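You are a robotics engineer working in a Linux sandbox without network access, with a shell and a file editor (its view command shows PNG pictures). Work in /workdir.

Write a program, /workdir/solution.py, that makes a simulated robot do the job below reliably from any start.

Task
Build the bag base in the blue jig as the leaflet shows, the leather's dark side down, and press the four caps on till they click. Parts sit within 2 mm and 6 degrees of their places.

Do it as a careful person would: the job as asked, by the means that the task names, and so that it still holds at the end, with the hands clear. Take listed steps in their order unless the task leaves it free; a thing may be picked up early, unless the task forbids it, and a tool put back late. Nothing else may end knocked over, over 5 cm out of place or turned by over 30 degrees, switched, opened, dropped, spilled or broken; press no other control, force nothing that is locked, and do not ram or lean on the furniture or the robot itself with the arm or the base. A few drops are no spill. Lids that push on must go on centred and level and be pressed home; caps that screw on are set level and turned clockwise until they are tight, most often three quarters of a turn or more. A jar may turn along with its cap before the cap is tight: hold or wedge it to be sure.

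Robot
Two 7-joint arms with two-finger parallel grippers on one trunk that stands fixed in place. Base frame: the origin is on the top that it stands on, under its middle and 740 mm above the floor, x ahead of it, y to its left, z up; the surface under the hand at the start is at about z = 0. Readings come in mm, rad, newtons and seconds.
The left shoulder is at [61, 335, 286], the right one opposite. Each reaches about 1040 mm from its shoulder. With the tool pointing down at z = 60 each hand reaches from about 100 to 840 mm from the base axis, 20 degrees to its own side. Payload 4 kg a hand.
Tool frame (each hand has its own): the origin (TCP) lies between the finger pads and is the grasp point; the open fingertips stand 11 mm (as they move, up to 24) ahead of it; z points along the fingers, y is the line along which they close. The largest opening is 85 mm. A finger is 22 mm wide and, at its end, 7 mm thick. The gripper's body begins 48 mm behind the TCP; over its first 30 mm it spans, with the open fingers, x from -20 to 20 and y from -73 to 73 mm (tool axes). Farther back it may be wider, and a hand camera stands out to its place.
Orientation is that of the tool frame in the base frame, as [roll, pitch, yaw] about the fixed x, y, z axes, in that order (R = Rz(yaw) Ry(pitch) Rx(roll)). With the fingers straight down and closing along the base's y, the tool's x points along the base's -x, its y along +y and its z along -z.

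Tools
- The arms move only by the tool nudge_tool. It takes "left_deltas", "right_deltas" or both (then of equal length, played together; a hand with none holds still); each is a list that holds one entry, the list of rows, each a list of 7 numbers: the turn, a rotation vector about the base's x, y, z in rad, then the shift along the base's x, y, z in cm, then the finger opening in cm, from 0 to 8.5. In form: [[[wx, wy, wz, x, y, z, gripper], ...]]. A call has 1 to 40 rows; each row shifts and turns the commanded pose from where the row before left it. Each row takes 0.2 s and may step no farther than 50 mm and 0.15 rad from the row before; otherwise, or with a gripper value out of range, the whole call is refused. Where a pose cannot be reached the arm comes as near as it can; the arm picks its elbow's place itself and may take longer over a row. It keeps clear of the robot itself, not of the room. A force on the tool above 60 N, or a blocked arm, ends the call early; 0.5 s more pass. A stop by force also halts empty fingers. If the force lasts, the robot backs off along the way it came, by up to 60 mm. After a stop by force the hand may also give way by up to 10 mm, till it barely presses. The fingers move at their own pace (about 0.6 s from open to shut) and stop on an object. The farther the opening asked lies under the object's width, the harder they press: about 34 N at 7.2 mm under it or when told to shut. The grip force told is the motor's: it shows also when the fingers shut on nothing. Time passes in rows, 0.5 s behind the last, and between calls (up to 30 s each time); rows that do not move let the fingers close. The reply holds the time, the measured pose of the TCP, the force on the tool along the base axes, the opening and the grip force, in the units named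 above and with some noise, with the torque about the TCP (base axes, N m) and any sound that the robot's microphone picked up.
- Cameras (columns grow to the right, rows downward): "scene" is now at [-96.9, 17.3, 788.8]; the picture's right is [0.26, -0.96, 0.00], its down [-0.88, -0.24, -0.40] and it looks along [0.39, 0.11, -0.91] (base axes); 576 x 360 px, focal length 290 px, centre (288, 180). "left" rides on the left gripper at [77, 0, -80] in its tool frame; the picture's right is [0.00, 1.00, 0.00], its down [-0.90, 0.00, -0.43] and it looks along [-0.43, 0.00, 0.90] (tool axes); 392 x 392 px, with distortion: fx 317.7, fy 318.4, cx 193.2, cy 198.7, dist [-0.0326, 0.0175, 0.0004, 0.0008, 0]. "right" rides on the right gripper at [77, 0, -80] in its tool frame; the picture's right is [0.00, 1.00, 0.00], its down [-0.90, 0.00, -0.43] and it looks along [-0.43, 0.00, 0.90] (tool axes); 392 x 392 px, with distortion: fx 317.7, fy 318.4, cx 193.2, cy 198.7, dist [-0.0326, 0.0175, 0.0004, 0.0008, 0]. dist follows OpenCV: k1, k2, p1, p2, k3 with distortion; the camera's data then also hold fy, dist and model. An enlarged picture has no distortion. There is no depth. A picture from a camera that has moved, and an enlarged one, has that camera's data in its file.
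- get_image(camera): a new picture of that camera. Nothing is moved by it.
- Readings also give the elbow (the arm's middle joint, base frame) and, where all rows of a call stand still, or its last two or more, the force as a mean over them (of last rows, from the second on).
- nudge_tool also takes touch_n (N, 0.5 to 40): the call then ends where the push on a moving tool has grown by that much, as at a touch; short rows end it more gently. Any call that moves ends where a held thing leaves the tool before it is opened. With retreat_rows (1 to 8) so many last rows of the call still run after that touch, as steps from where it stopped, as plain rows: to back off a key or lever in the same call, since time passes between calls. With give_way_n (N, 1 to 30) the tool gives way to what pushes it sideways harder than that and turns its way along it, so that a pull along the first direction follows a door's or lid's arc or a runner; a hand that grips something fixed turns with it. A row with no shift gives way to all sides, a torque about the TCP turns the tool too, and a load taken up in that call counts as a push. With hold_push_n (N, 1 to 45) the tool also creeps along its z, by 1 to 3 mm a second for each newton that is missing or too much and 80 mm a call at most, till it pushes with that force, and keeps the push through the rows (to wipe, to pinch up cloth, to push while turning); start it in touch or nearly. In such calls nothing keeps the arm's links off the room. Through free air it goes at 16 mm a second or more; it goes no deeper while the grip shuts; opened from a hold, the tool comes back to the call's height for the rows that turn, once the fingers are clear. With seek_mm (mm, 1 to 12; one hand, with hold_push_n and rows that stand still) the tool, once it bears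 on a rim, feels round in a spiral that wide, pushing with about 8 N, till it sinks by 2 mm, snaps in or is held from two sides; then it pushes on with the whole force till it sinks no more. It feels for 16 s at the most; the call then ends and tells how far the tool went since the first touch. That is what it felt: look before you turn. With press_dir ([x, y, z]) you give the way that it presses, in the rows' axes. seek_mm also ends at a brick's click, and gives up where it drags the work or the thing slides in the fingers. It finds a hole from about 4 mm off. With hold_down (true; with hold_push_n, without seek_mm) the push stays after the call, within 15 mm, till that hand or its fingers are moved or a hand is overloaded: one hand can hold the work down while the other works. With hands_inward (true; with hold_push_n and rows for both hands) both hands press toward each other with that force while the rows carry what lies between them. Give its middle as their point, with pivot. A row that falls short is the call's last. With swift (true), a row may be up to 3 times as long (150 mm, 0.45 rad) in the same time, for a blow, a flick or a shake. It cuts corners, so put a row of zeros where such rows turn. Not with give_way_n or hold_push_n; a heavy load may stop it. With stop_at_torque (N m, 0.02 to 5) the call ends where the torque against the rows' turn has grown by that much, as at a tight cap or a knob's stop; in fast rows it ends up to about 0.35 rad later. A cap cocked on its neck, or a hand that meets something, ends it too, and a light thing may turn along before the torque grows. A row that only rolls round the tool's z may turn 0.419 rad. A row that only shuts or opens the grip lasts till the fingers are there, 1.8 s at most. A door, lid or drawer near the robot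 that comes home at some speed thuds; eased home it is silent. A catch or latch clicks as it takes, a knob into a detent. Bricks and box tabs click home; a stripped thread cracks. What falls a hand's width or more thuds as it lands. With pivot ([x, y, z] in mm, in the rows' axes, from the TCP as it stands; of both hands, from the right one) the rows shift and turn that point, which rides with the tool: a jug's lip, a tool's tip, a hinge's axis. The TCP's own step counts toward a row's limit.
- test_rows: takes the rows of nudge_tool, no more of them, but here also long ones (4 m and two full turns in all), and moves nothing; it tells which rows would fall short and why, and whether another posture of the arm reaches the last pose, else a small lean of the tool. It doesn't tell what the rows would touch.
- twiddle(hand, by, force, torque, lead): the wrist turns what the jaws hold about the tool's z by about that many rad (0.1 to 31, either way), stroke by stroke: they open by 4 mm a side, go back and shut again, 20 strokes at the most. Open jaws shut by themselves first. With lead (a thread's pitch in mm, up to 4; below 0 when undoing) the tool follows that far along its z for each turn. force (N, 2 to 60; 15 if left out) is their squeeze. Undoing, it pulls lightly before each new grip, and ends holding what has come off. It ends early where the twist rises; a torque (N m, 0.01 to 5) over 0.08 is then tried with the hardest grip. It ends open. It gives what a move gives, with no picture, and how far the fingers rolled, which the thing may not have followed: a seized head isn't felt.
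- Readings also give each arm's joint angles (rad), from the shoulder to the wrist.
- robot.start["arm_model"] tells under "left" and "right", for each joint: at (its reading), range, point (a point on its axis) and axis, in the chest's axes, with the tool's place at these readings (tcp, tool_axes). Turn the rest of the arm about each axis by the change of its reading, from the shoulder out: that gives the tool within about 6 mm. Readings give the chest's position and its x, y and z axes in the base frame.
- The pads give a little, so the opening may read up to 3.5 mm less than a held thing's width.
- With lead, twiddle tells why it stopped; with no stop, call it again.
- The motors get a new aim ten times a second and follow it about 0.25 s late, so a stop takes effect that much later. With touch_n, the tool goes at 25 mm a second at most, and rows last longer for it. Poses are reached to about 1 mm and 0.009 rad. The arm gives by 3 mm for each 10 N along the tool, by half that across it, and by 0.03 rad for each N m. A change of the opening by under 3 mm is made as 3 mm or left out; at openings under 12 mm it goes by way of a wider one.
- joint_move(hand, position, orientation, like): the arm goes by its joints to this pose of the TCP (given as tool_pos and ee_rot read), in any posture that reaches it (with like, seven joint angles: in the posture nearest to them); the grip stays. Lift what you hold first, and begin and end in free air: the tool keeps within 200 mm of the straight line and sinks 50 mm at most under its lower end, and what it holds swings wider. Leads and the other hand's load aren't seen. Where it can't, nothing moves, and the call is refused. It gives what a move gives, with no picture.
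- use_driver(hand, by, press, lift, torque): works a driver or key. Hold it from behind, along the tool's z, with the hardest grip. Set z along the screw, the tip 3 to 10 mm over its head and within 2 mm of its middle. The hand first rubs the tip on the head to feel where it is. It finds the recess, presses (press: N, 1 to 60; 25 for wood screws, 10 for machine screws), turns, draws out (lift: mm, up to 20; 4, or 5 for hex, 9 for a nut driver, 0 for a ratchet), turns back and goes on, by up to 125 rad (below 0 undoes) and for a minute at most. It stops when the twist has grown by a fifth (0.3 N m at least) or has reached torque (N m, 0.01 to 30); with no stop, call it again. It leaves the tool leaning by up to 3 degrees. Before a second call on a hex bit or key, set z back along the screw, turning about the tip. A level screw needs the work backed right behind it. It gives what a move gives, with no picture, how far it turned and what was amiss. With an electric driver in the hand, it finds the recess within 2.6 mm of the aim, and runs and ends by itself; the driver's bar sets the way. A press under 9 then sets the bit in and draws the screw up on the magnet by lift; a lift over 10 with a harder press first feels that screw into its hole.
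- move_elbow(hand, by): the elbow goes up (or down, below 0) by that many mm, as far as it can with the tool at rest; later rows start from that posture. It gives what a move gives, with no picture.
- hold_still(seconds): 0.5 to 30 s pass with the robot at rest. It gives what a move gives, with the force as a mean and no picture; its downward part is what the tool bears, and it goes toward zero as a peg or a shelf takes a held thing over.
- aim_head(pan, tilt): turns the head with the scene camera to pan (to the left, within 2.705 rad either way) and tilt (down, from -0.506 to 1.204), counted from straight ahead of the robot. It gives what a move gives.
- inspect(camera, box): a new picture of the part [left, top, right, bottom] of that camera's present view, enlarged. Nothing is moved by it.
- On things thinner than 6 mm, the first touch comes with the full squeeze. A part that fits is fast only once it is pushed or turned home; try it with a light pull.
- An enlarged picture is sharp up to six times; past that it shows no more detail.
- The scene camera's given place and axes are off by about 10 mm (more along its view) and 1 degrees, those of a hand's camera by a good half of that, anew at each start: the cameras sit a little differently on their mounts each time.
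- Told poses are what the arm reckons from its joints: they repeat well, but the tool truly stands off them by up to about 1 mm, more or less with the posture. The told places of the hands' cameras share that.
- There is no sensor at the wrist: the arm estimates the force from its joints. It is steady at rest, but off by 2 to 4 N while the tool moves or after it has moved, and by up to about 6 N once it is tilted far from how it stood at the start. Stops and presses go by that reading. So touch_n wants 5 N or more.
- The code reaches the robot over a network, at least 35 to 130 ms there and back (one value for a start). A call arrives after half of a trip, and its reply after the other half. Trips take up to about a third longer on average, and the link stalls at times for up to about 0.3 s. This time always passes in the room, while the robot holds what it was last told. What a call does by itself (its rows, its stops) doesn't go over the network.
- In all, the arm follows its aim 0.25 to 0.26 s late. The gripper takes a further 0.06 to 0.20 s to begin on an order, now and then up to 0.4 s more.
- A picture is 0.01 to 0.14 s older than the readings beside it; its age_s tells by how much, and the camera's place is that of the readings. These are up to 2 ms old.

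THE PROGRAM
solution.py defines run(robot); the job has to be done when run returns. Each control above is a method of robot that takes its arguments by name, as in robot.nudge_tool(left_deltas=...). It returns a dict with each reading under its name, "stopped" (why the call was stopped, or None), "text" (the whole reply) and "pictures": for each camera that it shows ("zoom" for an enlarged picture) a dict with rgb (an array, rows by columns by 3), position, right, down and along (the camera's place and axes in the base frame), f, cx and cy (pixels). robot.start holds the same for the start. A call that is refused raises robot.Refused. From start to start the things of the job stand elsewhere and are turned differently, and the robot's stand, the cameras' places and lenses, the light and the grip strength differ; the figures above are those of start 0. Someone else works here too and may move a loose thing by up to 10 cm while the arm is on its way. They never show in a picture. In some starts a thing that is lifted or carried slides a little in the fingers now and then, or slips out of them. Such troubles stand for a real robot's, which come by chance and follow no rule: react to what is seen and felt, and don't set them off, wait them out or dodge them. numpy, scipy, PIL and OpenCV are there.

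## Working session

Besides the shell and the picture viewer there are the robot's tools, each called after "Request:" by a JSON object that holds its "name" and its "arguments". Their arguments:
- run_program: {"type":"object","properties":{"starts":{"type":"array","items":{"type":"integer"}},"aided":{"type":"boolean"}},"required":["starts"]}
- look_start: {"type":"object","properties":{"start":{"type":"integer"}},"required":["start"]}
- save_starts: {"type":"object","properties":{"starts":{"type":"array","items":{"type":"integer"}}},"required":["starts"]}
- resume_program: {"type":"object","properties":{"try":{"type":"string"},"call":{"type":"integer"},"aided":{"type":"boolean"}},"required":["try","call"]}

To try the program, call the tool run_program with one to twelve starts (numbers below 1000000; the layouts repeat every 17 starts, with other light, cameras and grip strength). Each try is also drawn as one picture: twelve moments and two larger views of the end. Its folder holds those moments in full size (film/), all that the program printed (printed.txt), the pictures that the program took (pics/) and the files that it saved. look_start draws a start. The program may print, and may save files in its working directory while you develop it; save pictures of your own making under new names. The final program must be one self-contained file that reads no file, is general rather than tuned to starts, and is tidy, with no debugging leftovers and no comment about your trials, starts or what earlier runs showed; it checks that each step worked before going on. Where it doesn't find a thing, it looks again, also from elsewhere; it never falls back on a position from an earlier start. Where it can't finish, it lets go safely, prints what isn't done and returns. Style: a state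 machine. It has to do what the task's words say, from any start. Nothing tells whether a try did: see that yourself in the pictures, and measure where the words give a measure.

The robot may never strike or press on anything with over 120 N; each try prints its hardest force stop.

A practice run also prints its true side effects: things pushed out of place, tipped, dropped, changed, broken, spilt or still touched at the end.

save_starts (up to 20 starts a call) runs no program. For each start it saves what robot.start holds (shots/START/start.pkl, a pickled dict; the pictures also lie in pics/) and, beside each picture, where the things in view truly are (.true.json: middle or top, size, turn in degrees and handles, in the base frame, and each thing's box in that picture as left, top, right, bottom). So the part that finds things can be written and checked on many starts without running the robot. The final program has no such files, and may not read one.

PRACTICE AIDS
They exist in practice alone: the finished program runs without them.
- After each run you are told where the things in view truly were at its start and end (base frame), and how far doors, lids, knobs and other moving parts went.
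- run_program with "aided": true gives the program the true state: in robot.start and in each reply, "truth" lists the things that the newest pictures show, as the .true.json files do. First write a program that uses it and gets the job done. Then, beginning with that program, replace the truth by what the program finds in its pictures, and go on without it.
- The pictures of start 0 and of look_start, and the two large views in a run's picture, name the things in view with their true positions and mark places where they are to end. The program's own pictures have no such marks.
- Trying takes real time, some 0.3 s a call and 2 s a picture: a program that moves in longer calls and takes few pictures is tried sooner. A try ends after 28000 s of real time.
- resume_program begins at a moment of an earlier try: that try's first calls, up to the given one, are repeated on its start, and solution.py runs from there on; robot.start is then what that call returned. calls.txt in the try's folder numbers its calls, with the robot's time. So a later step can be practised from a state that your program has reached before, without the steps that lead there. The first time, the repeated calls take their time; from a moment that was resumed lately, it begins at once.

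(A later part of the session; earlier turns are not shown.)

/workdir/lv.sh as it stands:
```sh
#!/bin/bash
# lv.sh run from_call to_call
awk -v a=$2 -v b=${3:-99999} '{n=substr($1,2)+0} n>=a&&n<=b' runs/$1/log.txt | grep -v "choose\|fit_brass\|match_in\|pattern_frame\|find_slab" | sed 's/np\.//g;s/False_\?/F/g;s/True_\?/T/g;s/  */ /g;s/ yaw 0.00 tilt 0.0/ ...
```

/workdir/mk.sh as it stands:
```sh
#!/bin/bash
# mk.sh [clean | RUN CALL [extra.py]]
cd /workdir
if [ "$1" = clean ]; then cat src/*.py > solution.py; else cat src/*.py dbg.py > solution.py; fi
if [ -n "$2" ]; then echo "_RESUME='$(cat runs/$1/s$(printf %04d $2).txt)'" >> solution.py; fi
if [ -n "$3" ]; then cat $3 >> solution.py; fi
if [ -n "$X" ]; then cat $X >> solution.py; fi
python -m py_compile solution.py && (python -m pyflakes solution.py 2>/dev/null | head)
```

```bash
cd /workdir && sed -n 400,780p src/40_build.py
```

```text
        arm.gap = 85.0
        arm.travel(view)
        picture = arm.look(self.jig.outer(PATTERN * [1.8, 4, 1]))
        jig = find_slab([picture], "jig", at_height(self.jig.p, 24.0), 150.0)
        if jig is None or level_distance(jig.p, self.jig.p) > 20:
            raise Setback("the jig is not where it was seen")
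        self.take_jig(jig)
        self.sighted = False
        if not any(self.caps):
            seen = [kind for kind in PANELS if share(picture, kind, self.over_jig(36.0), PANEL_SIZE / 2) > 0.08]
            self.layers = list(PANELS).index(seen[-1]) + 1 if seen else 0
            if seen and not self.seated(picture):
                self.layers -= 1
                kind = seen[-1]
                self.sightings[kind] = [find_slab([picture], kind, self.jig.p, 200.0) or self.jig]
                return partial(self.seek_panel, kind)
        if self.layers == 0:
            heads = map(Frame.level, self.places(HEAD_TOP))
            self.feet = [filled and share(picture, "foot", head, 5) > 0.4 and locate(picture, head, HEAD, 5)[1] > 0.5
                         for filled, head in zip(self.feet, heads)]
        if self.wanted == "cap":
            for k, crown in enumerate(self.places(CAP_HOME)):
                if share(picture, "lining", Frame.level(crown), 4) > 0.3:
                    self.caps[k] = False
                elif not self.caps[k] and self.stuck % 3 != 2:
                    return partial(self.press, k)
            if all(self.caps):
                return self.finish
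        if self.wanted not in PANELS:
            self.note_strays(picture)
        return self.seek if self.sightings[self.wanted] and self.stuck % 4 != 3 else self.sweep

    def seated(self, picture):
        """Whether the uppermost panel lies flat over the four pins."""
        flat = self.over_jig(STACK_TOPS[self.layers])
        panel, _ = locate(picture, flat, PANEL, 7, "xyw")
        panel, support = fit([picture], panel, PANEL, "xyzvw")
        if not all(self.feet) or support < 0.5 or np.any(np.abs(panel.outer(PATTERN) - flat.outer(PATTERN)) > (5, 5, 3)):
            return False
        self.take_jig(panel)
        return True

    def note_strays(self, picture):
        """Add the wanted feet or caps that lie loose on the jig to the sightings."""
        kind, z = self.wanted, STACK_TOPS[self.layers] + 3
        fitted = [place for place, filled in zip(self.places(z), self.feet) if filled]
        spots = [(score, point) for score, point in find_small(picture, kind, at_height(self.jig.p, z), 130.0)
                 if np.all(np.abs(self.jig.inner(point)[:2]) < JIG_SIZE / 2 - (3, 10))
                 and all(level_distance(point, place) > 11 for place in fitted)]
        strays = self.ranked(kind, [spot for spot in spots if spot[0] > 0.6])
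        others = self.sightings[kind]
        self.sightings[kind] = others + strays if self.stuck % 3 == 2 else strays + others

    # -- states: fetching

    def seek(self):
        """Go for the next part."""
        kind = self.wanted
        if not self.sightings[kind]:
            raise Setback(f"no {kind} is in sight")
        return partial(self.sight_pins if kind in PANELS else self.seek_small, kind)

    def seek_small(self, kind):
        """Measure a foot or a cap from two places above it."""
        rough, options = self.sightings[kind].pop(0), []
        self.in_vain.append((kind, rough.p))
        for arm in self.arms:
            arm.gap = 40.0
            for cost, grasp in self.small_grasps(arm, kind, rough):
                steps = ((0.0, 60 * min(1 + grasp[4], 1) * heading(grasp[3])),
                         *((0.5, 55 * heading(grasp[3] + side)) for side in (1.5, -1.5)))
                options += [(cost + more, arm, [pose(rough.p + UP * 80 + step, *grasp[3:]),
                                                pose(rough.p + UP * 48, *grasp[3:]), grasp]) for more, step in steps]
        first, second, _ = self.choose(options)
        arm = self.arm
        arm.travel(first)
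        pictures = [arm.look(around(rough.p, 32))]
        spots = find_small(pictures[0], kind, rough.p, 60.0)
        if not spots:
            raise Setback(f"the {kind} is not where it was seen")
        near = max(spots, key=lambda spot: spot[0] - level_distance(spot[1], rough.p) / 30)[1]
        arm.travel(pose(near + UP * 48, *second[3:]))
        pictures.append(arm.look(around(near, 24)))
        part = measure_foot(pictures, near) if kind == "foot" else measure_cap(pictures, near)
        if part is None:
            raise Setback(f"the {kind} could not be measured")
        if kind == "cap" and np.linalg.norm((self.places(CAP_HOME) - part.p) / (3, 3, 2), axis=1).min() < 1:
            raise Setback("that cap is on its pin already")
        self.in_vain.pop()
        fitting = self.fit_foot if kind == "foot" else self.fit_cap
        return partial(self.grasp, kind, part, fitting if part.tilt < UPRIGHT else self.set_down)

    def panel_view(self, kind, rough):
        """A pose to look at this panel from, for an arm that can also take it."""
        options = []
        for arm in self.arms:
            arm.gap = 85.0
            for (cost, grasp), shift in product(self.panel_grasps(arm, kind, rough), (0.0, 35.0)):
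                options.append((cost + shift / 100, arm, [arm.view(rough.p + [shift, 0, 0], grasp[3], 215.0), grasp]))
        return self.choose(options)[0]

    def sight_pins(self, kind):
        """Measure where the pins stand, with the arm that is to bring the next panel."""
        self.panel_view(kind, self.sightings[kind][0])
        arm, top = self.arm, STACK_TOPS[self.layers]
        ends = self.places(top).reshape(2, 2, 3).mean(axis=1)
        views = self.choose([(cost, arm, [pose(end + UP * 70, yaw) for end in ends])
                             for cost, yaw in self.jig_yaws(False)])
        pictures = []
        for end, view in zip(ends, views):
            arm.travel(view)
            pictures.append(arm.look(around(end, 36)))
        if self.layers == 0:
            found = [locate(pictures[k // 2], Frame.level(place), HEAD, 7) for k, place in enumerate(self.places(top))]
            heads = np.array([head.p for head, _ in found])
            stack = pattern_frame(heads)
            support = min(support for _, support in found) * (np.abs(stack.outer(PATTERN) - heads).max() < 1.5)
        else:
            stack, _ = match(pictures[0], self.over_jig(top), PANEL, 7)
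            stack, support = fit(pictures, stack, PANEL, "xyw", widths=(2.5, 1.2, 0.6))
        if support < 0.5:
            raise Setback("the pins are not where they were seen")
        self.take_jig(stack)
        self.sighted = True
        return partial(self.seek_panel, kind)

    def seek_panel(self, kind):
        """Measure a panel, and see whether it can be taken as it lies."""
        rough = self.sightings[kind].pop(0)
        view = self.panel_view(kind, rough)
        self.arm.travel(view)
        picture = self.arm.look()
        slab = find_slab([picture], kind, rough.p, 150.0)
        part = slab and measure_panel(picture, kind, slab)
        if part is None:
            raise Setback(f"the {kind} is not where it was seen")
        if part.tilt < 0.04:
            part = Frame.level(part.p, part.yaw)
        hemmed_in = min(cost for cost, _ in self.panel_grasps(self.arm, kind, part)) > BLOCKED
        if hemmed_in or abs(part.R[2, 1]) > 0.2 or (self.stuck % 3 == 2 and not on_rack(part)):
            return partial(self.drag, part)
        dark, light = (share(picture, side, part, PANEL_SIZE / 3) for side in ("dark side", "light side"))
        if kind == "leather" and dark > light:
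            return partial(self.grasp, kind, part, self.turn_over)
        return partial(self.grasp, kind, part, self.fit_panel if self.sighted and on_rack(part) else self.set_down)

    def drag(self, panel):
        """With the fingertips on it, draw a panel away from what it leans on or lies close to."""
        def room(side):
            points = [at_height(panel.outer([x, side * y, 0]), BOARD_TOP) for x in (-80, -40, 0, 40, 80) for y in (45, 65)]
            return np.mean([min(clearance(point[None], self.boxes()), 20.0) for point in points])

        side = -np.sign(panel.R[2, 1]) if abs(panel.R[2, 1]) > 0.1 else max((1, -1), key=room)
        spot, way = panel.outer([0, side * 15, 0]), side * heading(panel.yaw + np.pi / 2)
        along, across, _ = np.abs(self.jig.inner(panel.p))
        way *= max(30.0, (100.0 - across) * (along < 220))
        above, _, _ = self.choose([
            (abs(lean), arm, [pose(point, arm.wound(spot, panel.yaw + turn), lean)
                              for point in (spot + UP * 35, spot, spot + way)])
            for arm in self.arms for turn in np.arange(4) * np.pi / 2 for lean in (0.0, 0.3, -0.3)])
        arm = self.arm
        arm.gap = 0.0
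        arm.travel(above)
        if arm.lower(spot[2] - 25):
            arm.wipe(way)
        arm.rise(TRAVEL_HEIGHT + 10)
        self.stuck += 1
        return self.survey

    def grasp(self, kind, part, then):
        """Take the measured part and lift it."""
        shape = shape_of(kind)
        ways = self.panel_grasps if kind in PANELS else self.small_grasps
        height = max(17.0 if kind == "foot" else 12.0, JIG_TOP - part.p[2] + 12)
        self.arm.gap = OPENINGS[shape]
        above, grasp = self.choose([(cost + 4 * (arm is not self.arm), arm, [raised(grasp, height), grasp])
                                    for arm in self.arms for cost, grasp in ways(arm, kind, part)])
        arm = self.arm
        arm.gap = OPENINGS[shape]
        arm.travel(above)
        arm.settle(above, 0.5)
        if arm.lower(arm.aim[2] - height):
            if arm.pose[2] > grasp[2] + (9.0 if kind in PANELS else 2.5):
                raise Setback(f"the fingers met something beside the {kind}")
            arm.move(raised(arm.aim, 0.8))
        arm.grip(SQUEEZES[shape])
        if not self.grips(kind):
            raise Setback(f"the fingers missed the {kind}")
        self.held = Held(kind, arm.frame.inverse().times(part))
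        self.held.centre()
        arm.move(raised(arm.aim, 12.0), step=6.0)
        return then

    def turn_over(self):
        """Pass the held panel to the other hand, which takes it from its other face."""
        giver, given = self.arm, self.held
        taker, = (arm for arm in self.arms if arm is not giver)
        offset = given.frame.inverse().p[0]
        taken = Held(given.kind, Frame(np.array([offset - np.copysign(50, offset), 0, -13.0]), DOWN))

        def stations(arm, held):
            """The poses from upright at the arm's own side to level at the meeting."""
            out, yaw = np.array([0.0, arm.side, 0.0]), arm.wound(MEETING, 0.0)
            return [held.carried_to(MEETING + out * away, yaw, -arm.side * roll)
                    for away, roll in ((150.0, 0.0), (50.0, np.pi / 2), (PANELS[held.kind] / 2, np.pi / 2))]

        giving, taking = stations(giver, given), stations(taker, taken)
        giver.rise(120.0)
        giver.travel(*giving)
        taker.gap = 76.0
        taker.travel(*taking[:2])
        taker.settle(taking[1], 0.5)
        taker.move(taking[2], step=8.0)
        taker.grip(SQUEEZES["panel"])
        if abs(taker.opening - WIDTHS["panel"]) < 2.5:
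            self.arm, self.held = taker, taken
        empty, back = (giver, giving) if self.held is taken else (taker, taking)
        empty.grip(76.0)
        empty.move(back[1], back[0])
        self.arm.move(*(taking if self.held is taken else giving)[1::-1])
        self.use(self.arm)
        return self.set_down

    def set_down(self):
        """Put the held part down, to be taken anew."""
        arm, kind = self.arm, self.held.kind
        ways = self.rack_landings() if kind in PANELS else self.board_landings()
        *path, down = self.choose([(cost, arm, path) for cost, path in ways])
        arm.travel(*path)
        arm.move(raised(down, 16))
        if not arm.lower(down[2] - 14, step=1.5):
            raise Setback(f"nothing was felt under the {kind}")
        self.sightings[kind].insert(0, Frame.level(at_height(self.part.p, 24.0 if kind in PANELS else 14.0), down[3]))
        self.let_go(max(OPENINGS[shape_of(kind)], 28.0))
        if kind in PANELS:
            return self.inspect
        arm.travel(path[0])
        return self.seek

    # -- states: fitting

    def fit_foot(self):
        """Stand the held foot in the next empty pocket."""
        arm, k = self.arm, self.feet.index(False)
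        place = self.places(JIG_TOP)[k]
        picture, yaw = self.look_from_above(place, 20)
        pocket, support = locate_circle(picture, place, POCKET, 10)
        if support < 0.6:
            raise Setback("the pocket is not where it was seen")
        arm.travel(self.hover(pocket.p, yaw, 9))
        short = JIG_TOP - POCKET_FLOOR - self.insert(pocket.p, yaw, 6, JIG_TOP - POCKET_FLOOR)
        if short > 1.5 and not arm.feel_way_in():
            return self.missed()
        self.let_go(OPENINGS["foot"])
        self.feet[k], self.stuck = True, 0
        return self.inspect

    def fit_panel(self):
        """Lay the held panel over the four pins."""
        arm, held, top = self.arm, self.held, STACK_TOPS[self.layers]
        mouth, height = at_height(self.jig.p, PIN_TOP), PIN_TOP + (70.0 if held.misses % 2 else 20.0)
        if held.misses:
            yaw = arm.aim[3] + wrap(self.jig.yaw - arm.aim[3], np.pi)
            arm.travel(held.carried_to(at_height(mouth, height), yaw))
        else:
            path = self.choose([
                (cost + more, arm, path) for cost, yaw in self.jig_yaws(False)
                for more, path in self.in_line(at_height(self.part.p, height), at_height(mouth, height), yaw)])
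            arm.travel(*path)
            yaw = path[-1][3] + wrap(self.jig.yaw - path[-1][3], np.pi)
        picture, grip = arm.look(), held.frame.inverse().p[0]
        slid = [self.part.moved([0, 0, slide + pitch * grip, 0, pitch, 0])
                for slide, pitch in product((0, -3), (0, 0.06, -0.06, 0.14, -0.14))]
        panel, support = best_supported(fit([picture], guess, PANEL, "xyzvw") for guess in slid)
        if support < 0.55:
            raise Setback("the panel is not in the hand as it was taken")
        held.frame = arm.frame.inverse().times(panel)
        if self.insert(mouth, yaw, 3, PIN_TOP - top) < 3.5:
            return self.missed()
        self.let_go(OPENINGS["panel"])
        self.stuck = 0
        return self.inspect

    def fit_cap(self):
        """Set the held cap on the next bare pin and press it."""
        arm, k = self.arm, self.caps.index(False)
        place = self.places(PIN_TOP)[k]
        picture, yaw = self.look_from_above(place, 10)
        tip, support = locate(picture, Frame.level(place), PIN_TIP, 6)
        if support < 0.6:
            raise Setback("the pin is not where it was seen")
        arm.travel(self.hover(tip.p, yaw, 10))
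        picture = arm.look(around(self.part.p, 14))
        slid = [self.part.moved([0, 0, slide, 0, 0, 0]) for slide in (0, -2, -4)]
        cap, support = best_supported(fit([picture], guess, CROWN, "z") for guess in slid)
        if support < 0.45:
            raise Setback("the cap is not in the hand as it was taken")
        self.held.frame = arm.frame.inverse().times(cap)
        if self.insert(tip.p, yaw, 3, PIN_TOP - STACK_TOPS[-1]) < 1.8:
            return self.missed()
        arm.clicked = False
        arm.push(25.0)
        self.let_go(OPENINGS["cap"])
        self.caps[k], self.stuck = arm.clicked, 0
        return self.inspect

    def press(self, k):
        """Press the cap that sits on this pin home with the closed fingertips."""
        arm, place = self.arm, self.places(CAP_HOME)[k]
        picture, yaw = self.look_from_above(place, 16)
        crown, support = locate_circle(picture, place, CROWN, 8)
        if support > 0.5 and level_distance(crown.p, place) < 4:
            arm.gap, arm.clicked = 0.0, False
            arm.travel(pose(crown.p + UP * 12, yaw))
            if arm.lower(CAP_HOME - 3, step=1.5) and arm.pose[2] < CAP_HOME + CAP_DOME + 3.5:
                arm.push(32.0)
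            home = abs(arm.pose[2] - CAP_HOME - CAP_DOME) < 1
            arm.rise(TRAVEL_HEIGHT)
            self.caps[k] = home or arm.clicked
        if self.caps[k]:
            return self.inspect
        self.sightings["cap"].insert(0, Frame.level(at_height(crown.p, PIN_TOP)))
        return self.seek

    # -- states: after a setback, and the end

    def recover(self):
        """Get clear, and choose how to go on."""
        arm = self.arm
        arm.rest()
        if self.held and not self.grips(self.held.kind):
            self.held = None
        if not arm.parked:
            if not self.held and arm.gap < arm.opening + 2:
                arm.grip(min(arm.opening + 10, 85.0))
            with suppress(Setback):
                arm.rise(TRAVEL_HEIGHT, step=8.0)
        if not self.held:
            return self.survey
        self.held.setbacks += 1
        troubled = self.held.setbacks > 2 or self.held.misses >= len(AIM_SHIFTS) or abs(self.held.lean) > 0.6
        return self.set_down if troubled or self.held.kind in PANELS else self.find_jig

    def find_jig(self):
        """With a part in the hand, look for the jig again from higher up."""
        arm, pictures = self.arm, []
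        for x in (WORK_MIDDLE[0] + 40, WORK_MIDDLE[0] - 80):
            arm.travel(arm.view(np.array([x, self.jig.p[1], JIG_TOP]), arm.side * np.pi / 2, 300.0))
            pictures.append(arm.look())
        jig = find_slab(pictures, "jig", at_height(self.jig.p, 24.0), 250.0)
        if jig is None:
            raise Setback("the jig is not in sight")
        self.take_jig(jig)
        return self.fitting

    def finish(self):
        for arm in self.arms:
            arm.park()
        print("The bag base is built, and its four caps are pressed home.")

    def give_up(self):
        """Put down what is held, get clear, and tell what is not done."""
        def lay_down():
            self.arm.lower(-5.0)
            self.let_go(85.0)

        for step in (self.set_down, lay_down):
            if self.held:
                with suppress(Setback, self.robot.Refused):
                    step()
        for arm in self.arms:
            with suppress(Setback, self.robot.Refused):
                arm.park()
        print(f"Not done: {4 - sum(self.feet)} feet, {len(PANELS) - self.layers} panels "
              f"and {4 - sum(self.caps)} caps are still to be fitted.")


def run(robot):
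    Builder(robot).run()
```

```bash
cd /workdir && cat src/20_picture.py src/22_find.py src/24_fit.py
```

```text
# ---------------------------------------------------------------- pictures

def told_camera(data):
    axes = np.array([data["right"], data["down"], data["along"]], float).T
    return Frame(np.array(data["position"], float), Rotation.from_matrix(axes).as_matrix())


class Picture:
    """A picture with its camera; `error` is how the camera truly stands off its told place."""

    def __init__(self, data, told, error, wood=np.ones(3)):
        self.rgb = np.asarray(data["rgb"], np.float32)
        self.told = told
        self.camera = self.told.moved(error)
        self.focal = np.array([data["f"], data.get("fy", data["f"])], float)
        self.middle = np.array([data["cx"], data["cy"]], float) - 0.5
        self.size = np.array(self.rgb.shape[1::-1])
        self.wood = np.asarray(wood, np.float32)
        self.hidden = np.zeros(self.rgb.shape[:2], np.uint8)

    @cached_property
    def slopes(self):
        """The colours' change from pixel to pixel, to the right and downward."""
        smooth = cv2.GaussianBlur(self.rgb, (0, 0), 1.0 if self.focal[0] < 1000 else 1.4)
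        return np.gradient(smooth, axis=1), np.gradient(smooth, axis=0)

    @cached_property
    def sharp_slopes(self):
        """The same, without the soft changes of shade and gloss."""
        return [slope - cv2.GaussianBlur(slope, (0, 0), 2.5) for slope in self.slopes]

    def project(self, points):
        seen = self.camera.inner(points)
        return self.middle + self.focal * seen[..., :2] / np.maximum(seen[..., 2:], 1.0)

    def rays(self, pixels):
        flat = (np.asarray(pixels, float) - self.middle) / self.focal
        return unit(np.concatenate([flat, np.ones_like(flat[..., :1])], -1) @ self.camera.R.T)

    def on_plane(self, pixels, z):
        rays = self.rays(pixels)
        return self.camera.p + rays * (z - self.camera.p[2]) / rays[..., 2:]

    def hide(self, points):
        """Leave out what lies behind the body that these points span."""
        cv2.fillConvexPoly(self.hidden, cv2.convexHull(np.int32(self.project(points))), 1)

    def shows(self, points, margin=2):
        pixels = self.project(points)
        kept = np.clip(pixels, margin, self.size - 1 - margin)
        return np.all(pixels == kept, axis=-1) & (self.hidden[np.int32(kept[..., 1]), np.int32(kept[..., 0])] == 0)

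    def sample(self, points):
        """The colours at a two-dimensional array of points."""
        pixels = self.project(points).astype(np.float32)
        return cv2.remap(self.rgb, pixels[..., 0], pixels[..., 1], cv2.INTER_LINEAR, borderMode=cv2.BORDER_REPLICATE)

    def pixels_per_mm(self, point):
        return float(self.focal[0] / self.camera.inner(point)[2])

    def plan(self, frame, half, scale):
        """The frame's xy plane seen from straight above: colours, and each pixel's point."""
        xs, ys = (np.arange(-h, h + 1e-6, 1 / scale) for h in np.broadcast_to(half, 2))
        grid = np.stack([*np.meshgrid(xs, ys), np.zeros((len(ys), len(xs)))], -1)
        points = frame.outer(grid)
        return self.sample(points), points

    def tints(self, colours):
        """Redness and yellowness (logs of R/G and G/B), counted from those of the board's wood."""
        logs = np.log(colours + 4.0) - np.log(self.wood + 4.0)
        return logs[..., 0] - logs[..., 1], logs[..., 1] - logs[..., 2]


# ---------------------------------------------------------------- finding things roughly

def likeness(picture, colours, kind):
    """From 0 to 1: how well the colours agree with those of this kind of thing."""
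    if kind == "leather":
        return np.maximum(likeness(picture, colours, "light side"), likeness(picture, colours, "dark side"))
    red, yellow = picture.tints(colours)
    if kind == "foot":
        return np.clip((yellow - BRASS_YELLOWNESS) * 8 + 0.5, 0, 1) * (red < 0.6)
    own_red, own_yellow, red_spread, yellow_spread = TINTS[kind]
    return np.exp(-(((red - own_red) / red_spread) ** 2 + ((yellow - own_yellow) / yellow_spread) ** 2) ** 2)


def share(picture, kind, frame, half):
    """How much of a patch in the frame's xy plane shows the colour of this kind of thing."""
    colours, points = picture.plan(frame, half, 1.0)
    return float(np.mean(likeness(picture, colours, kind) * picture.shows(points)))


def likeness_plan(pictures, kind, middle, half, scale):
    """The likeness over a level patch, put together from the pictures, and each pixel's point."""
    plan = 0.0
    for picture in pictures:
        colours, points = picture.plan(Frame.level(middle), half, scale)
        plan = np.maximum(plan, picture.shows(points) * likeness(picture, colours, kind))
    return plan.astype(np.float32), points


def find_slab(pictures, kind, middle, half):
    """The frame of the jig or of a panel, from its colour and size; None where it isn't seen."""
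    size = JIG_SIZE if kind == "jig" else PANEL_SIZE
    scale, border = 0.5, 8.0
    plan, points = likeness_plan(pictures, kind, middle, half, scale)
    reach = int((np.hypot(*size) / 2 + border) * scale)
    xs, ys = np.meshgrid(*[np.arange(-reach, reach + 1) / scale] * 2)

    def rectangle(yaw, size):
        beyond = np.maximum(np.abs(xs * np.cos(yaw) + ys * np.sin(yaw)) - size[0] / 2,
                            np.abs(ys * np.cos(yaw) - xs * np.sin(yaw)) - size[1] / 2)
        return np.clip(0.5 - beyond * scale, 0, 1)

    def best_place(yaw):
        inside = rectangle(yaw, size)
        around = rectangle(yaw, size + 2 * border) - inside
        if kind == "jig":
            inside -= rectangle(yaw, PANEL_SIZE)  # where panels may cover it
        pattern = (inside / inside.sum() - around / around.sum()).astype(np.float32)
        _, score, _, (column, row) = cv2.minMaxLoc(cv2.filter2D(plan, -1, pattern, borderType=cv2.BORDER_CONSTANT))
        return score, yaw, row, column

    yaw = max(map(best_place, np.arange(0, np.pi, 0.1)))[1]
    score, yaw, row, column = max(map(best_place, yaw + np.linspace(-0.07, 0.07, 11)))
    return Frame.level(points[row, column], yaw % np.pi) if score > (0.45 if kind == "jig" else 0.25) else None


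def find_small(picture, kind, middle, half):
    """Places that may hold a foot or a cap, each with a score: brass spots, or grey ones unlike all round them."""
    colours, points = picture.plan(Frame.level(middle), half, 1.0)

    def blurred(plan, width):
        return cv2.GaussianBlur(np.float32(plan), (0, 0), width)

    score = blurred(likeness(picture, colours, kind), 3)
    if kind == "cap":
        light = np.log(colours.mean(-1) + 8)
        detail = np.abs(blurred(light, 1) - blurred(light, 3))
        traits = blurred(np.dstack([*picture.tints(colours), 0.4 * light, 3 * detail]), 3.5)
        shifts = np.rint(20 * heading(np.arange(48) * np.pi / 24)[:, :2]).astype(int)
        unlike = np.min([np.linalg.norm(traits - np.roll(traits, shift, (0, 1)), axis=-1) for shift in shifts], axis=0)
        grey_round = np.median([np.roll(score, shift, (0, 1)) for shift in shifts], axis=0)
        print_round = blurred(light < blurred(light, 10) - 0.3, 30) * grey_round > 0.012  # as on the leaflet
        score = np.tanh(6 * unlike) * np.minimum(1, 2 * score) * (1 - 0.3 * grey_round) * ~print_round
    score = score * picture.shows(points, 8 * picture.pixels_per_mm(middle))
    peaks = (score > 0.3) & (score == cv2.dilate(score, np.ones((19, 19))))
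    return list(zip(score[peaks], points[peaks]))


def learn_wood(pictures, jig):
    """The colour of the board round the jig, as this camera gives it."""
    samples = []
    for picture in pictures:
        colours, points = picture.plan(jig, JIG_SIZE / 2 + 30, 0.5)
        beside = np.any(np.abs(jig.inner(points)[..., :2]) > JIG_SIZE / 2 + 10, axis=-1)
        samples.append(colours[beside & picture.shows(points) & (colours.max(-1) < 250)])
    return np.median(np.concatenate(samples), axis=0)


# ---------------------------------------------------------------- measuring things finely

@dataclass
class Outline:
    """Points on a thing's upper edges, in its own frame, with counterclockwise tangents.

    `walls` marks the points that have a low wall beneath them. `contrast` weighs the
    colours' change outward across the edge; None takes any change.
    """
    points: np.ndarray
    tangents: np.ndarray
    walls: np.ndarray
    contrast: tuple = None

    def __add__(self, other):
        return Outline(np.vstack([self.points, other.points]), np.vstack([self.tangents, other.tangents]),
                       np.append(self.walls, other.walls), self.contrast)

    def only(self, chosen):
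        return Outline(self.points[chosen], self.tangents[chosen], self.walls[chosen], self.contrast)

    def distinct(self, picture, frame):
        """The points in view, but for those whose wall shows and doubles the edge."""
        facing = np.sum((frame.inner(picture.camera.p) - self.points) * np.cross(self.tangents, UP), axis=1) > 0
        return self.only(picture.shows(frame.outer(self.points), 4) & ~(facing & self.walls))

    def seen(self, picture, frame):
        """The points' pixels and outward directions in the picture."""
        pixels = picture.project(frame.outer(self.points))
        along = unit(picture.project(frame.outer(self.points + 0.1 * self.tangents)) - pixels)
        return pixels, along[:, ::-1] * [-1, 1]

    def slopes(self, picture):
        if self.contrast is None:
            return picture.slopes
        return [(slope @ np.float32(self.contrast))[..., None] for slope in picture.slopes]

    def strength(self, slopes):
        return np.linalg.norm(slopes, axis=-1) if self.contrast is None else slopes[..., 0]


def circles(middles, radius, contrast=None, count=48):
    angles = np.arange(count) * 2 * np.pi / count
    points = (np.reshape(middles, (-1, 1, 3)) + radius * heading(angles)).reshape(-1, 3)
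    return Outline(points, np.resize(heading(angles + np.pi / 2), points.shape), np.full(len(points), False), contrast)


class Drum(Outline):
    """The outline of a cap in any position: its rims and its bore where they show, and its flanks."""

    def distinct(self, picture, frame):
        eye = unit(frame.inner(picture.camera.p) + UP * CAP_HEIGHT / 2)
        outline = circles(-UP * CAP_HEIGHT, BORE_RADIUS, count=24).only(np.full(24, eye[2] < -0.2))
        for z, radius, face in ((0.0, CAP_CROWN_RADIUS, 1), (-CAP_HEIGHT, CAP_RADIUS, -1)):
            rim = circles(UP * z, radius)
            outline += rim.only((rim.points[:, :2] @ eye[:2] > 0) | (face * eye[2] > 0.1))
        if abs(eye[2]) < 0.9:
            across, steps = unit(np.cross(eye, UP)) * CAP_RADIUS, np.arange(1.5, CAP_HEIGHT - 0.5, 0.8)[:, None]
            for side in (1, -1):
                outline += Outline(side * across - UP * steps, UP + 0 * steps, np.full(len(steps), False))
        return outline.distinct(picture, frame)

    def slopes(self, picture):
        return picture.sharp_slopes


def panel_outline():
    """The holes and the straight edges of a panel, from the middle of its upper face."""
    outline = circles(PATTERN, HOLE_RADIUS, count=24)
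    for quarter in range(4):
        outward, along = heading(quarter * np.pi / 2), heading((quarter + 1) * np.pi / 2)
        distance, half = PANEL_SIZE[quarter % 2] / 2, PANEL_SIZE[1 - quarter % 2] / 2 - PANEL_CORNER
        steps = np.arange(-half, half, 2.5)[:, None]
        outline += Outline(outward * distance + along * steps, along + 0 * steps, np.full(len(steps), True))
    return outline


POCKET = circles(np.zeros(3), POCKET_RADIUS, contrast=(-0.5, 0.0, 1.0))
HEAD = circles(np.zeros(3), HEAD_RADIUS)
PIN_TIP = circles(np.zeros(3), PIN_TIP_RADIUS, contrast=(0.0, -1.0, 0.0), count=32)
CROWN = circles(np.zeros(3), CAP_CROWN_RADIUS)
UNDERSIDE = circles(np.zeros(3), CAP_RADIUS) + circles(np.zeros(3), BORE_RADIUS, count=32)
DRUM = Drum(CROWN.points, CROWN.tangents, CROWN.walls)
PANEL = panel_outline()


def match(picture, frame, outline, reach):
    """The frame, shifted in its plane by up to `reach`, at which the picture shows the outline best, and a score."""
    scale = picture.pixels_per_mm(frame.p)
    shrink = min(1.0, 4.0 / scale)
    span = int(reach * scale * shrink) + 1
    slopes = [np.atleast_3d(cv2.resize(s, None, fx=shrink, fy=shrink, interpolation=cv2.INTER_AREA))
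              for s in outline.slopes(picture)]
    soft = 2 * np.median(np.hypot(*slopes)) + 0.5
    damping = np.sqrt((slopes[0] ** 2 + slopes[1] ** 2).sum(-1, keepdims=True)) + 2 * soft
    across, down = (np.pad(s / damping, ((2 * span,) * 2, (2 * span,) * 2, (0, 0))) for s in slopes)
    pixels, normals = outline.distinct(picture, frame).seen(picture, frame)
    score = np.zeros((2 * span + 1,) * 2, np.float32)
    for (x, y), (nx, ny) in zip(np.rint((pixels + 0.5) * shrink - 0.5).astype(int) + span, np.float32(normals)):
        window = np.s_[max(y, 0):y + 2 * span + 1, max(x, 0):x + 2 * span + 1]
        if across[window].shape[:2] == score.shape:
            strength = outline.strength(across[window] * nx + down[window] * ny)
            score += strength * np.abs(strength)
    shift = (np.array(cv2.minMaxLoc(score)[3]) - span) / shrink
    return Frame(picture.on_plane(picture.project(frame.p) + shift, frame.p[2]), frame.R), float(score.max())


def trace(picture, frame, outline, width):
    """Looks across each point of the outline for the strongest edge within `width`.

    Gives the points in view, the edges' pixels, their normals, and which edges run the outline's way.
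    """
    outline = outline.distinct(picture, frame)
    if not len(outline.points):
        return outline.points, np.zeros((0, 2)), np.zeros((0, 2)), np.zeros(0, bool)
    pixels, normals = outline.seen(picture, frame)
    steps = np.linspace(-1, 1, 33) * max(width * picture.pixels_per_mm(frame.p), 2.5)
    grid = np.float32(pixels[:, None] + steps[:, None] * normals[:, None])
    across, down = (np.atleast_3d(cv2.remap(s, grid[..., 0], grid[..., 1], cv2.INTER_CUBIC))
                    for s in outline.slopes(picture))
    nx, ny = normals.T[..., None, None]
    strength = outline.strength(across * nx + down * ny)
    each, best = np.arange(len(pixels)), np.argmax(strength[:, 1:-1], axis=1) + 1
    before, peak, after = (strength[each, best + k] for k in (-1, 0, 1))
    between = np.clip((after - before) / (2 * np.maximum(2 * peak - before - after, 1e-6)), -1, 1)
    offsets = steps[best] + between * (steps[1] - steps[0])
    aligned = peak > 2 * np.abs(outline.strength(down * nx - across * ny)[each, best])
    return outline.points, pixels + offsets[:, None] * normals, normals, aligned


def fit(pictures, frame, outline, free, widths=(1.5, 0.7, 0.6)):
    """Fits the outline to the pictures' edges; `free` names the ways it may move, from "xyzuvw" (shifts, turns).

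    Gives the frame and the share of the outline that the pictures bear out.
    """
    axes = np.diag([1, 1, 1] + [1 / np.abs(outline.points).max()] * 3)[["xyzuvw".index(way) for way in free]]
    slacks = [max(0.2 * picture.pixels_per_mm(frame.p), 0.8) for picture in pictures]

    def misses(step):
        moved = frame.moved(step @ axes)
        return np.concatenate([np.sum((picture.project(moved.outer(points)) - edges) * normals, -1) / slack
                               for picture, slack, (points, edges, normals, _) in zip(pictures, slacks, traces)])

    for width in widths:
        traces = [trace(picture, frame, outline, width) for picture in pictures]
        aligned = np.concatenate([traced[3] for traced in traces])
        if aligned.sum() < 12:
            return frame, 0.0
        step = least_squares(lambda s: np.append(misses(s)[aligned], 0.1 * s), np.zeros(len(free)),
                             loss="cauchy", f_scale=max(0.6, width / 2), max_nfev=30).x
        support = float(np.mean(aligned & (np.abs(misses(step)) < 1)))
        frame = frame.moved(step @ axes)
    return frame, support


def best_supported(fits):
    return max(fits, key=lambda found: found[1])


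def locate(picture, frame, outline, reach, free="xy"):
    return fit([picture], match(picture, frame, outline, reach)[0], outline, free)


def locate_circle(picture, point, outline, reach):
    """As locate, for a level circle at a known height, which may look a little larger or smaller than it is."""
    frame, support = locate(picture, Frame.level(point), outline, reach, "xyz")
    return Frame.level(picture.on_plane(picture.project(frame.p), point[2])), support


def pattern_frame(places):
    """The level frame that lays the hole pattern best on these four places."""
    middle = np.mean(places, axis=0)
    turn = np.sum(((places - middle) @ [1, 1j, 0]) * (PATTERN @ [1, -1j, 0]))
    return Frame.level(middle, np.angle(turn))


def calibrate_camera(sights, jig, error):
    """Finds a hand camera's error and the jig's frame from sights (picture, pocket's number, pixel)."""
    def misses(x):
        pockets = Frame.level((x[6], x[7], JIG_TOP), x[8]).outer(PATTERN)
        for picture, _, _ in sights:
            picture.camera = picture.told.moved(x[:6])
        return np.concatenate([x[:3] / 100, x[3:6] * 5]
                              + [picture.project(pockets[k]) - pixel for picture, k, pixel in sights])

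    x = least_squares(misses, [*error, *jig.p[:2], jig.yaw], loss="soft_l1", f_scale=0.4, x_scale="jac").x
    return x[:6], Frame.level((x[6], x[7], JIG_TOP), x[8]), float(np.std(misses(x)[6:]))


def axis_frame(point, yaw, tilt):
    """The frame of a round part whose axis is tilted from upright toward the heading `yaw`."""
    return Frame(np.array(point, float), Rotation.from_euler("ZY", [yaw, tilt]).as_matrix())


def border_of(picture, mask, near, reach):
    """Pixels along the outer borders of the mask's patches that lie within reach of this point, or None."""
    scale = picture.pixels_per_mm(near)
    lines = [line[:, 0] for line in cv2.findContours(np.uint8(mask), cv2.RETR_EXTERNAL, cv2.CHAIN_APPROX_NONE)[0]
             if cv2.contourArea(line) > (reach * scale) ** 2 / 40
             and np.linalg.norm(line[:, 0].mean(0) - picture.project(near)) < reach * scale]
    if not lines:
        return None
    border = np.vstack(lines)
    return border[::len(border) // 150 + 1]


def outside(picture, border, frame, shapes):
    """How far (mm) each of the border's pixels lies outside the silhouette of these convex shapes."""
    ways = heading(np.arange(360) * np.pi / 180)[:, :2].T
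    beyond = [np.max(border @ ways - np.max(picture.project(frame.outer(shape)) @ ways, axis=0), axis=1)
              for shape in shapes]
    return np.min(beyond, axis=0) / picture.pixels_per_mm(frame.p)


def fit_brass(pictures, near):
    """Lays a foot's silhouette, at any tilt, on the brass near this point. Gives its frame and the support."""
    rim = heading(np.arange(24) * np.pi / 12)
    head = np.vstack([rim * HEAD_RADIUS, rim * HEAD_RADIUS - UP * (HEAD_HEIGHT - 1), rim * 6.6 - UP * HEAD_HEIGHT])
    pin = np.vstack([rim * PIN_RADIUS, rim * PIN_RADIUS + UP * (PIN_LENGTH - 2.5), rim + UP * PIN_LENGTH])
    borders = []
    for picture in pictures:
        colours = cv2.GaussianBlur(picture.rgb, (0, 0), 1)
        brass, yellow = likeness(picture, colours, "foot") > 0.5, picture.tints(colours)[1]
        close = cv2.distanceTransform(np.uint8(~brass), cv2.DIST_L2, 3) < 4 * picture.pixels_per_mm(near)
        mirroring = close & (yellow > np.median(yellow) + 0.5)  # faces that mirror what the foot lies on
        borders.append(border_of(picture, brass | mirroring, near, 18))
        if borders[-1] is None:
            return None, 0.0

    def misses(x):
        frame = axis_frame(x[:3], x[3], x[4])
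        return np.concatenate([outside(*view, frame, (head, pin)) for view in zip(pictures, borders)])

    starts = [(yaw, np.pi / 2) for yaw in np.arange(8) * np.pi / 4] + [(0.0, 0.1)]
    most = np.array([np.inf] * 4 + [2.1])  # a foot cannot stand on its pin
    best = min((least_squares(misses, [*near, *start], bounds=(-most, most), loss="soft_l1", f_scale=0.4, max_nfev=25,
                              x_scale=[1, 1, 1, 0.1, 0.1]) for start in starts), key=lambda found: found.cost)
    return axis_frame(best.x[:3], *best.x[3:]), float(np.mean(np.abs(best.fun) < 0.7))


def fit_colour(picture, kind, slab):
    """Lays a panel's silhouette, at any tilt, on its colour in the picture. Gives its frame and the support."""
    mask = np.uint8(likeness(picture, cv2.GaussianBlur(picture.rgb, (0, 0), 1), kind) > 0.3)
    border = border_of(picture, cv2.morphologyEx(mask, cv2.MORPH_OPEN, np.ones((5, 5))), slab.p, 100)
    if border is None:
        return None, 0.0
    places = picture.on_plane(border, slab.p[2])
    border, places = border[picture.shows(places, 4)], places[picture.shows(places, 4)]
    weights = np.where(np.abs(slab.inner(places)[:, 0]) > 70, 1.0, 0.3)  # the ends tell most about the tilt
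    rim = heading(np.arange(24) * np.pi / 12 + 0.01)
    face = rim * PANEL_CORNER + np.sign(rim) * [*(PANEL_SIZE / 2 - PANEL_CORNER), 0]
    body = np.vstack([face, face - UP * PANELS[kind]])

    def misses(step):
        return weights * (outside(picture, border, slab.moved(step), [body]) + 0.5 / picture.pixels_per_mm(slab.p))

    best = min((least_squares(misses, [0, 0, 5, roll, 0, 0], loss="soft_l1", f_scale=0.5, max_nfev=40,
                              x_scale=[1, 1, 1, 0.04, 0.01, 0.01]) for roll in (0.0, 0.5, -0.5, 1.0, -1.0)),
               key=lambda found: found.cost)
    return slab.moved(best.x), float(np.mean(np.abs(best.fun) < 1))


def measure_panel(picture, kind, slab):
    """A loose panel's frame (in the middle of its upper face), or None."""
    flat, _ = fit([picture], slab, PANEL, "xyzw", widths=(5.0, 2.5, 1.5))
    frame, support = fit([picture], flat, PANEL, "xyzuvw")
    if support > 0.78:
        return frame
    frame, support = fit_colour(picture, kind, slab)
    return frame if support > 0.6 else None


def match_in_space(pictures, near, outline, heights):
    """Finds a level circle in two pictures taken from different places; it is likely at one of these heights."""
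    first, _ = match(pictures[0], Frame.level(near), outline, 10)
    ray = pictures[0].rays(pictures[0].project(first.p))

    def guess(z):
        return Frame.level(first.p + ray * (z - first.p[2]) / ray[2])

    frame, support = best_supported(fit(pictures, guess(z), outline, "xyz") for z in np.arange(5.0, 58.0, 2.0))
    likely = min(heights, key=lambda z: abs(z - frame.p[2]))
    return fit(pictures, guess(likely), outline, "xy")[0] if abs(likely - frame.p[2]) < 2 else frame, support


def measure_foot(pictures, near):
    """A foot's frame (on its axis, where the pin leaves the head), or None."""
    rough, share = fit_brass(pictures, near)
    if rough is None:
        return None
    if rough.tilt < 0.2:
        frame, support = match_in_space(pictures, rough.p, HEAD, SURFACES + HEAD_HEIGHT)
        if support > 0.6:
            return frame
    return rough if share > 0.6 else None


def crossing(pictures, points):
    """The point nearest to the rays from each picture's camera through its point."""
    rays = [unit(point - picture.camera.p) for picture, point in zip(pictures, points)]
    across = [np.eye(3) - np.outer(ray, ray) for ray in rays]
    return np.linalg.solve(sum(across), sum(a @ point for a, point in zip(across, points)))


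def fit_drum(pictures, near):
    """Lays a tilted or lying cap's outline on two pictures. Gives its frame and the support."""
    guesses = []
    for tilt, yaw in product((0.5, 1.5, 1.9, np.pi - 0.5), np.arange(24) * np.pi / 12):
        frame = axis_frame(near, yaw, tilt).moved([0, 0, CAP_HEIGHT / 2, 0, 0, 0])
        frames, scores = zip(*(match(picture, frame, DRUM, 14) for picture in pictures))
        guesses.append((sum(scores), Frame(crossing(pictures, [found.p for found in frames]), frame.R)))
    guesses.sort(key=lambda guess: -guess[0])
    ways = [way for _, frame in guesses[:10] for way in (frame, frame.moved([0, 0, -CAP_HEIGHT, np.pi, 0, 0]))]
    return best_supported(fit(pictures, way, DRUM, "xyzuv", widths=(1.0, 0.7, 0.6)) for way in ways)


def measure_cap(pictures, near):
    """A cap's frame (in the middle of its crown), or None."""
    surfaces = np.array([0.0, BOARD_TOP, STACK_TOPS[-1]])
    upright, support = match_in_space(pictures, near, CROWN, surfaces + CAP_HEIGHT)
    face, share = match_in_space(pictures, near, UNDERSIDE, surfaces + CAP_HEIGHT + CAP_DOME)
    found = [(upright, support), (axis_frame(face.p - UP * CAP_HEIGHT, 0.0, np.pi), share)]
    if max(support, share) < 0.7:
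        found.append(fit_drum(pictures, near))
    frame, support = best_supported(found)
    return frame if support > 0.5 else None
```

```bash
cd /workdir && W=220 ./lv.sh 030_start0 250 330 | head -90; awk '$1>=275 && $1<=310' runs/030_start0/elbow.txt | cut -c1-200 | head -50
```

```text
[254] == survey left 289.8 4 0 0 
[261] truth leather(313,122,11 y-97 t180) stiffener(172,323,23 y-90 t0) lining(260,323,23 y-90 t0)
[263] truth foot(236,-22,35 y8 t0) foot(235,128,35 y145 t0) foot(205,-22,35 y-141 t0) foot(205,128,35 y-144 t0)
[265] truth cap(290,-187,19 y-90 t0) cap(290,-237,19 y-90 t0) cap(290,-287,19 y-90 t0)
[266] truth cap(290,-137,19 y-90 t0)
[267] {'leather': [[308.0, 122.0]], 'stiffener': [[170.0, 322.0]], 'lining': [[260.0, 326.0]], 'foot': [], 'cap': [[294.0, -187.0], [293.0, -137.0], [295.0, -288.0], [295.0, -237.0], [381.0, -334.0], [511.0, 256.0]]} 72
[267] == inspect left 298.9 4 0 0 
[272] truth jig(220,53,19 y-90 t0)
[272] locate -> (F([205.04 128.33 32. ]), 0.90)
[272] locate -> (F([235.94 128.08 32. ]), 0.90)
[272] locate -> (F([205.15 -22.56 32. ]), 0.90)
[272] locate -> (F([235.51 -22.36 32. ]), 0.90)
[272] == seek left 312.4 4 0 0 
[272] == sight_pins left 312.4 4 0 0 
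[282] locate -> (F([204.73 127.99 32. ]), 0.92)
[282] locate -> (F([235.58 127.7 32. ]), 0.90)
[282] locate -> (F([205.12 -22.18 32. ]), 0.92)
[282] locate -> (F([235.51 -22.04 32. ]), 0.92)
[282] == seek_panel left 323.3 4 0 0 
[287] measure_panel leather -> F([312.89 121.31 13.52] yaw 83.19 tilt 0.4)
[287] == grasp left 327.5 4 0 0 
[291] settle 2 [316.21 149.11 24.75 1.45 0. 0. ] [ 0.5 -0.11 -0.65 -1.37 0. -0.59]
[292] lower -1.29 T [317.01 149.2 1.7 1.45 0. -0. ] [0.6, -1.2, 0.5] 67.9
[294] grip (50.0,) 56.1 20.3
[295] == turn_over left 338.6 4 0 0 F([27.84 0. -8.56] yaw 180.00 tilt 179.9)
[305] STOP stopped in row 5 (right hand): the arm was blocked (upper arm on something outside); the commanded pose is now the measured one
[305] !! Setback the right arm was stopped: stopped in row 5 (right hand): the arm was blocked (upper arm on something outside); the commanded pose is now the measured one
[305] == recover left 353.5 4 0 0 F([27.84 0. -8.56] yaw 180.00 tilt 179.9)
[306] == set_down left 363.7 4 0 0 F([27.84 0. -8.56] yaw 180.00 tilt 179.9)
[326] lower 2.88 T [346.71 350.7 16.8 1.56 0. -0. ] [-1.3, -0.4, 0.1] 56.1
[328] grip (68.0,) 67.9 0.2
[329] == inspect left 397.1 4 0 0 
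275 143.0 231.1 686.0 121.0 -351.0 701.9 229.4 57.8 127.8 420.3 -419.5 453.7 0.915 0.316 -0.115 2.171 0.054 0.656 2.072 -0.244 0.154 0.003 1.22 0.0 1.773 1.82
276 102.9 255.1 698.2 121.0 -351.0 701.9 220.2 127.9 125.1 420.3 -419.5 453.8 1.114 0.202 0.253 2.365 -0.093 0.581 0.784 -0.244 0.154 0.003 1.22 0.0 1.773 1.82
277 102.9 255.1 698.2 121.0 -351.0 701.9 220.2 127.8 125.0 420.3 -419.5 453.7 1.114 0.204 0.253 2.365 -0.093 0.581 0.784 -0.244 0.154 0.003 1.22 0.0 1.773 1.82
279 105.9 213.9 688.1 121.0 -351.0 701.9 219.8 67.6 124.8 420.3 -419.6 453.7 1.236 0.297 0.264 2.224 -0.124 0.639 0.688 -0.244 0.154 0.003 1.22 0.0 1.773 1.82
280 108.0 157.0 666.0 121.0 -351.0 701.9 220.1 -22.9 124.1 420.2 -419.5 453.8 1.33 0.438 0.253 1.979 -0.155 0.745 0.585 -0.244 0.154 0.003 1.22 0.0 1.773 1.82
281 107.8 157.8 667.1 121.0 -351.0 701.9 220.4 -22.1 125.3 420.3 -419.5 453.7 1.328 0.433 0.251 1.983 -0.155 0.744 0.586 -0.244 0.154 0.003 1.22 0.0 1.773 1.82
284 127.1 199.2 680.0 121.0 -351.0 701.9 262.1 44.8 131.5 420.2 -419.5 453.8 1.138 0.354 0.243 2.091 -0.131 0.709 0.813 -0.244 0.154 0.003 1.22 -0.002 1.773 1.82
285 141.0 232.0 687.1 121.0 -351.0 701.9 304.0 110.9 137.2 420.3 -419.4 453.8 0.925 0.302 0.244 2.147 -0.113 0.702 1.079 -0.244 0.154 0.003 1.22 0.0 1.773 1.82
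286 141.0 232.0 687.1 121.0 -351.0 701.9 304.0 110.9 137.2 420.3 -419.6 453.7 0.925 0.304 0.246 2.147 -0.113 0.703 1.079 -0.244 0.154 0.003 1.22 0.0 1.773 1.82
289 217.1 195.0 652.0 121.0 -351.0 701.9 315.9 150.7 48.0 420.2 -419.6 453.8 0.737 0.511 0.171 2.286 -0.236 0.363 1.325 -0.244 0.154 0.003 1.22 0.0 1.773 1.82
290 215.9 194.9 652.1 121.0 -351.0 701.9 316.0 149.8 48.3 420.3 -419.5 453.7 0.74 0.511 0.171 2.285 -0.234 0.363 1.321 -0.244 0.154 0.003 1.22 0.0 1.773 1.82
291 216.9 195.0 652.1 121.0 -351.0 701.9 316.7 149.0 48.1 420.3 -419.5 453.7 0.738 0.511 0.169 2.283 -0.234 0.363 1.319 -0.244 0.154 0.003 1.22 0.0 1.773 1.82
292 238.9 184.9 638.0 121.0 -351.0 701.9 317.0 149.2 25.7 420.3 -419.5 453.8 0.705 0.578 0.126 2.295 -0.251 0.279 1.333 -0.244 0.154 0.003 1.22 0.0 1.773 1.82
293 238.0 184.9 638.9 121.0 -351.0 701.9 315.9 149.3 26.5 420.3 -419.5 453.8 0.707 0.574 0.127 2.297 -0.25 0.283 1.332 -0.244 0.154 0.003 1.22 0.0 1.773 1.82
294 235.9 187.1 640.0 121.0 -351.0 701.9 316.9 148.9 28.9 420.2 -419.5 453.8 0.705 0.567 0.129 2.295 -0.248 0.29 1.332 -0.244 0.154 0.003 1.22 0.0 1.773 1.82
295 226.9 191.9 647.0 121.0 -351.0 701.9 316.3 149.8 38.5 420.3 -419.5 453.7 0.717 0.538 0.145 2.292 -0.236 0.323 1.321 -0.244 0.154 0.003 1.22 0.0 1.773 1.82
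296 140.0 255.1 692.0 121.0 -351.0 701.9 316.4 149.9 143.9 420.3 -419.5 453.7 0.806 0.26 0.239 2.178 -0.094 0.71 1.187 -0.244 0.154 0.003 1.218 0.0 1.773 1.82
297 91.0 318.1 705.1 121.0 -351.0 701.9 368.5 145.0 345.9 420.2 -419.6 453.7 0.534 0.075 0.101 1.663 -0.12 1.356 2.735 -0.244 0.154 0.003 1.22 -0.002 1.773 1.82
298 187.8 577.0 602.0 121.0 -351.0 701.9 368.1 116.7 343.7 420.3 -419.5 453.7 -1.045 0.735 -1.819 1.918 0.197 0.925 2.403 -0.244 0.154 0.003 1.22 -0.002 1.773 1.82
299 107.0 457.0 685.1 121.0 -351.0 701.9 368.0 116.3 343.4 420.2 -419.5 453.8 -1.136 0.34 -1.466 1.918 -0.417 1.004 3.054 -0.244 0.154 0.003 1.22 0.0 1.773 1.82
300 343.1 639.9 316.9 121.0 -351.0 701.9 368.4 17.6 330.8 420.3 -419.5 453.8 -0.803 1.511 -1.651 2.285 0.141 0.091 2.906 -0.244 0.154 0.003 1.218 0.0 1.773 1.82
301 342.0 640.0 318.0 76.0 -338.0 706.0 368.4 17.9 330.6 387.8 -336.0 418.9 -0.803 1.51 -1.651 2.285 0.14 0.091 2.906 -0.138 0.042 -0.127 1.457 0.01 1.648 2.066
302 342.0 640.0 318.0 54.1 -336.0 707.0 368.4 17.9 330.6 348.9 -231.6 375.6 -0.803 1.51 -1.651 2.285 0.14 0.091 2.906 0.026 -0.01 -0.293 1.649 0.0 1.504 2.34
303 342.0 640.0 318.0 72.0 -334.2 706.1 368.4 17.9 330.6 316.7 -148.7 340.2 -0.803 1.51 -1.651 2.285 0.14 0.091 2.906 0.183 0.031 -0.443 1.724 0.019 1.395 2.512
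304 342.0 640.0 318.0 26.0 -347.1 705.0 368.4 17.9 330.6 317.7 -125.2 341.8 -0.803 1.508 -1.651 2.285 0.14 0.091 2.906 0.337 -0.091 0.096 1.946 -0.492 1.206 3.061
305 343.1 640.0 318.0 76.0 -484.1 677.1 368.5 17.8 330.6 318.4 -108.8 337.7 -0.803 1.51 -1.651 2.285 0.14 0.091 2.906 1.609 -0.391 1.251 2.133 -0.469 0.913 3.06
306 343.1 640.0 318.0 75.0 -484.1 676.9 368.5 17.8 330.6 318.6 -109.2 338.0 -0.803 1.51 -1.651 2.285 0.14 0.091 2.906 1.604 -0.391 1.246 2.133 -0.468 0.913 3.06
308 343.1 640.0 318.0 75.0 -484.1 676.9 368.5 17.8 330.6 318.6 -109.2 338.0 -0.803 1.51 -1.651 2.285 0.14 0.091 2.906 1.604 -0.391 1.246 2.133 -0.468 0.913 3.06
309 343.1 640.0 318.0 -2.9 -433.0 689.0 368.4 17.9 330.6 302.8 -112.0 306.6 -0.803 1.51 -1.651 2.285 0.14 0.091 2.906 0.97 -0.297 0.424 2.243 -0.274 0.71 2.323
310 342.0 640.1 318.2 53.2 -338.9 706.1 368.4 17.9 330.6 284.6 -115.7 250.1 -0.803 1.508 -1.651 2.285 0.14 0.091 2.906 0.431 -0.017 -0.396 2.089 0.091 0.923 1.026
```

```bash
cd /workdir && ./mk.sh && cat kin.py | head -80
```

```text
import numpy as np, pickle
from scipy.spatial.transform import Rotation as Ro
d=pickle.load(open('/workdir/shots/0/start.pkl','rb'))
class Kin:
    def __init__(s,start,side):
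        m=start['arm_model'][side]
        C=np.array(start['chest axes']).T; c=np.array(start['chest position'])
        s.q0=np.array(m['at']); s.rng=np.array(m['range'])
        s.pt=np.array(m['point'])@C.T+c; s.ax=np.array(m['axis'])@C.T
        s.ax/=np.linalg.norm(s.ax,axis=1)[:,None]
        s.tcp=C@np.array(m['tcp'])+c; s.R0=C@np.array(m['tool_axes']).T
    def fk(s,q):
        R=np.eye(3); t=np.zeros(3); pts=[];axs=[]
        Rs=Ro.from_rotvec(s.ax*(q-s.q0)[:,None]).as_matrix()
        for i in range(7):
            pts.append(R@s.pt[i]+t); axs.append(R@s.ax[i])
            t=t+R@(s.pt[i]-Rs[i]@s.pt[i]); R=R@Rs[i]
        return R@s.tcp+t,R@s.R0,np.array(pts),np.array(axs)
```

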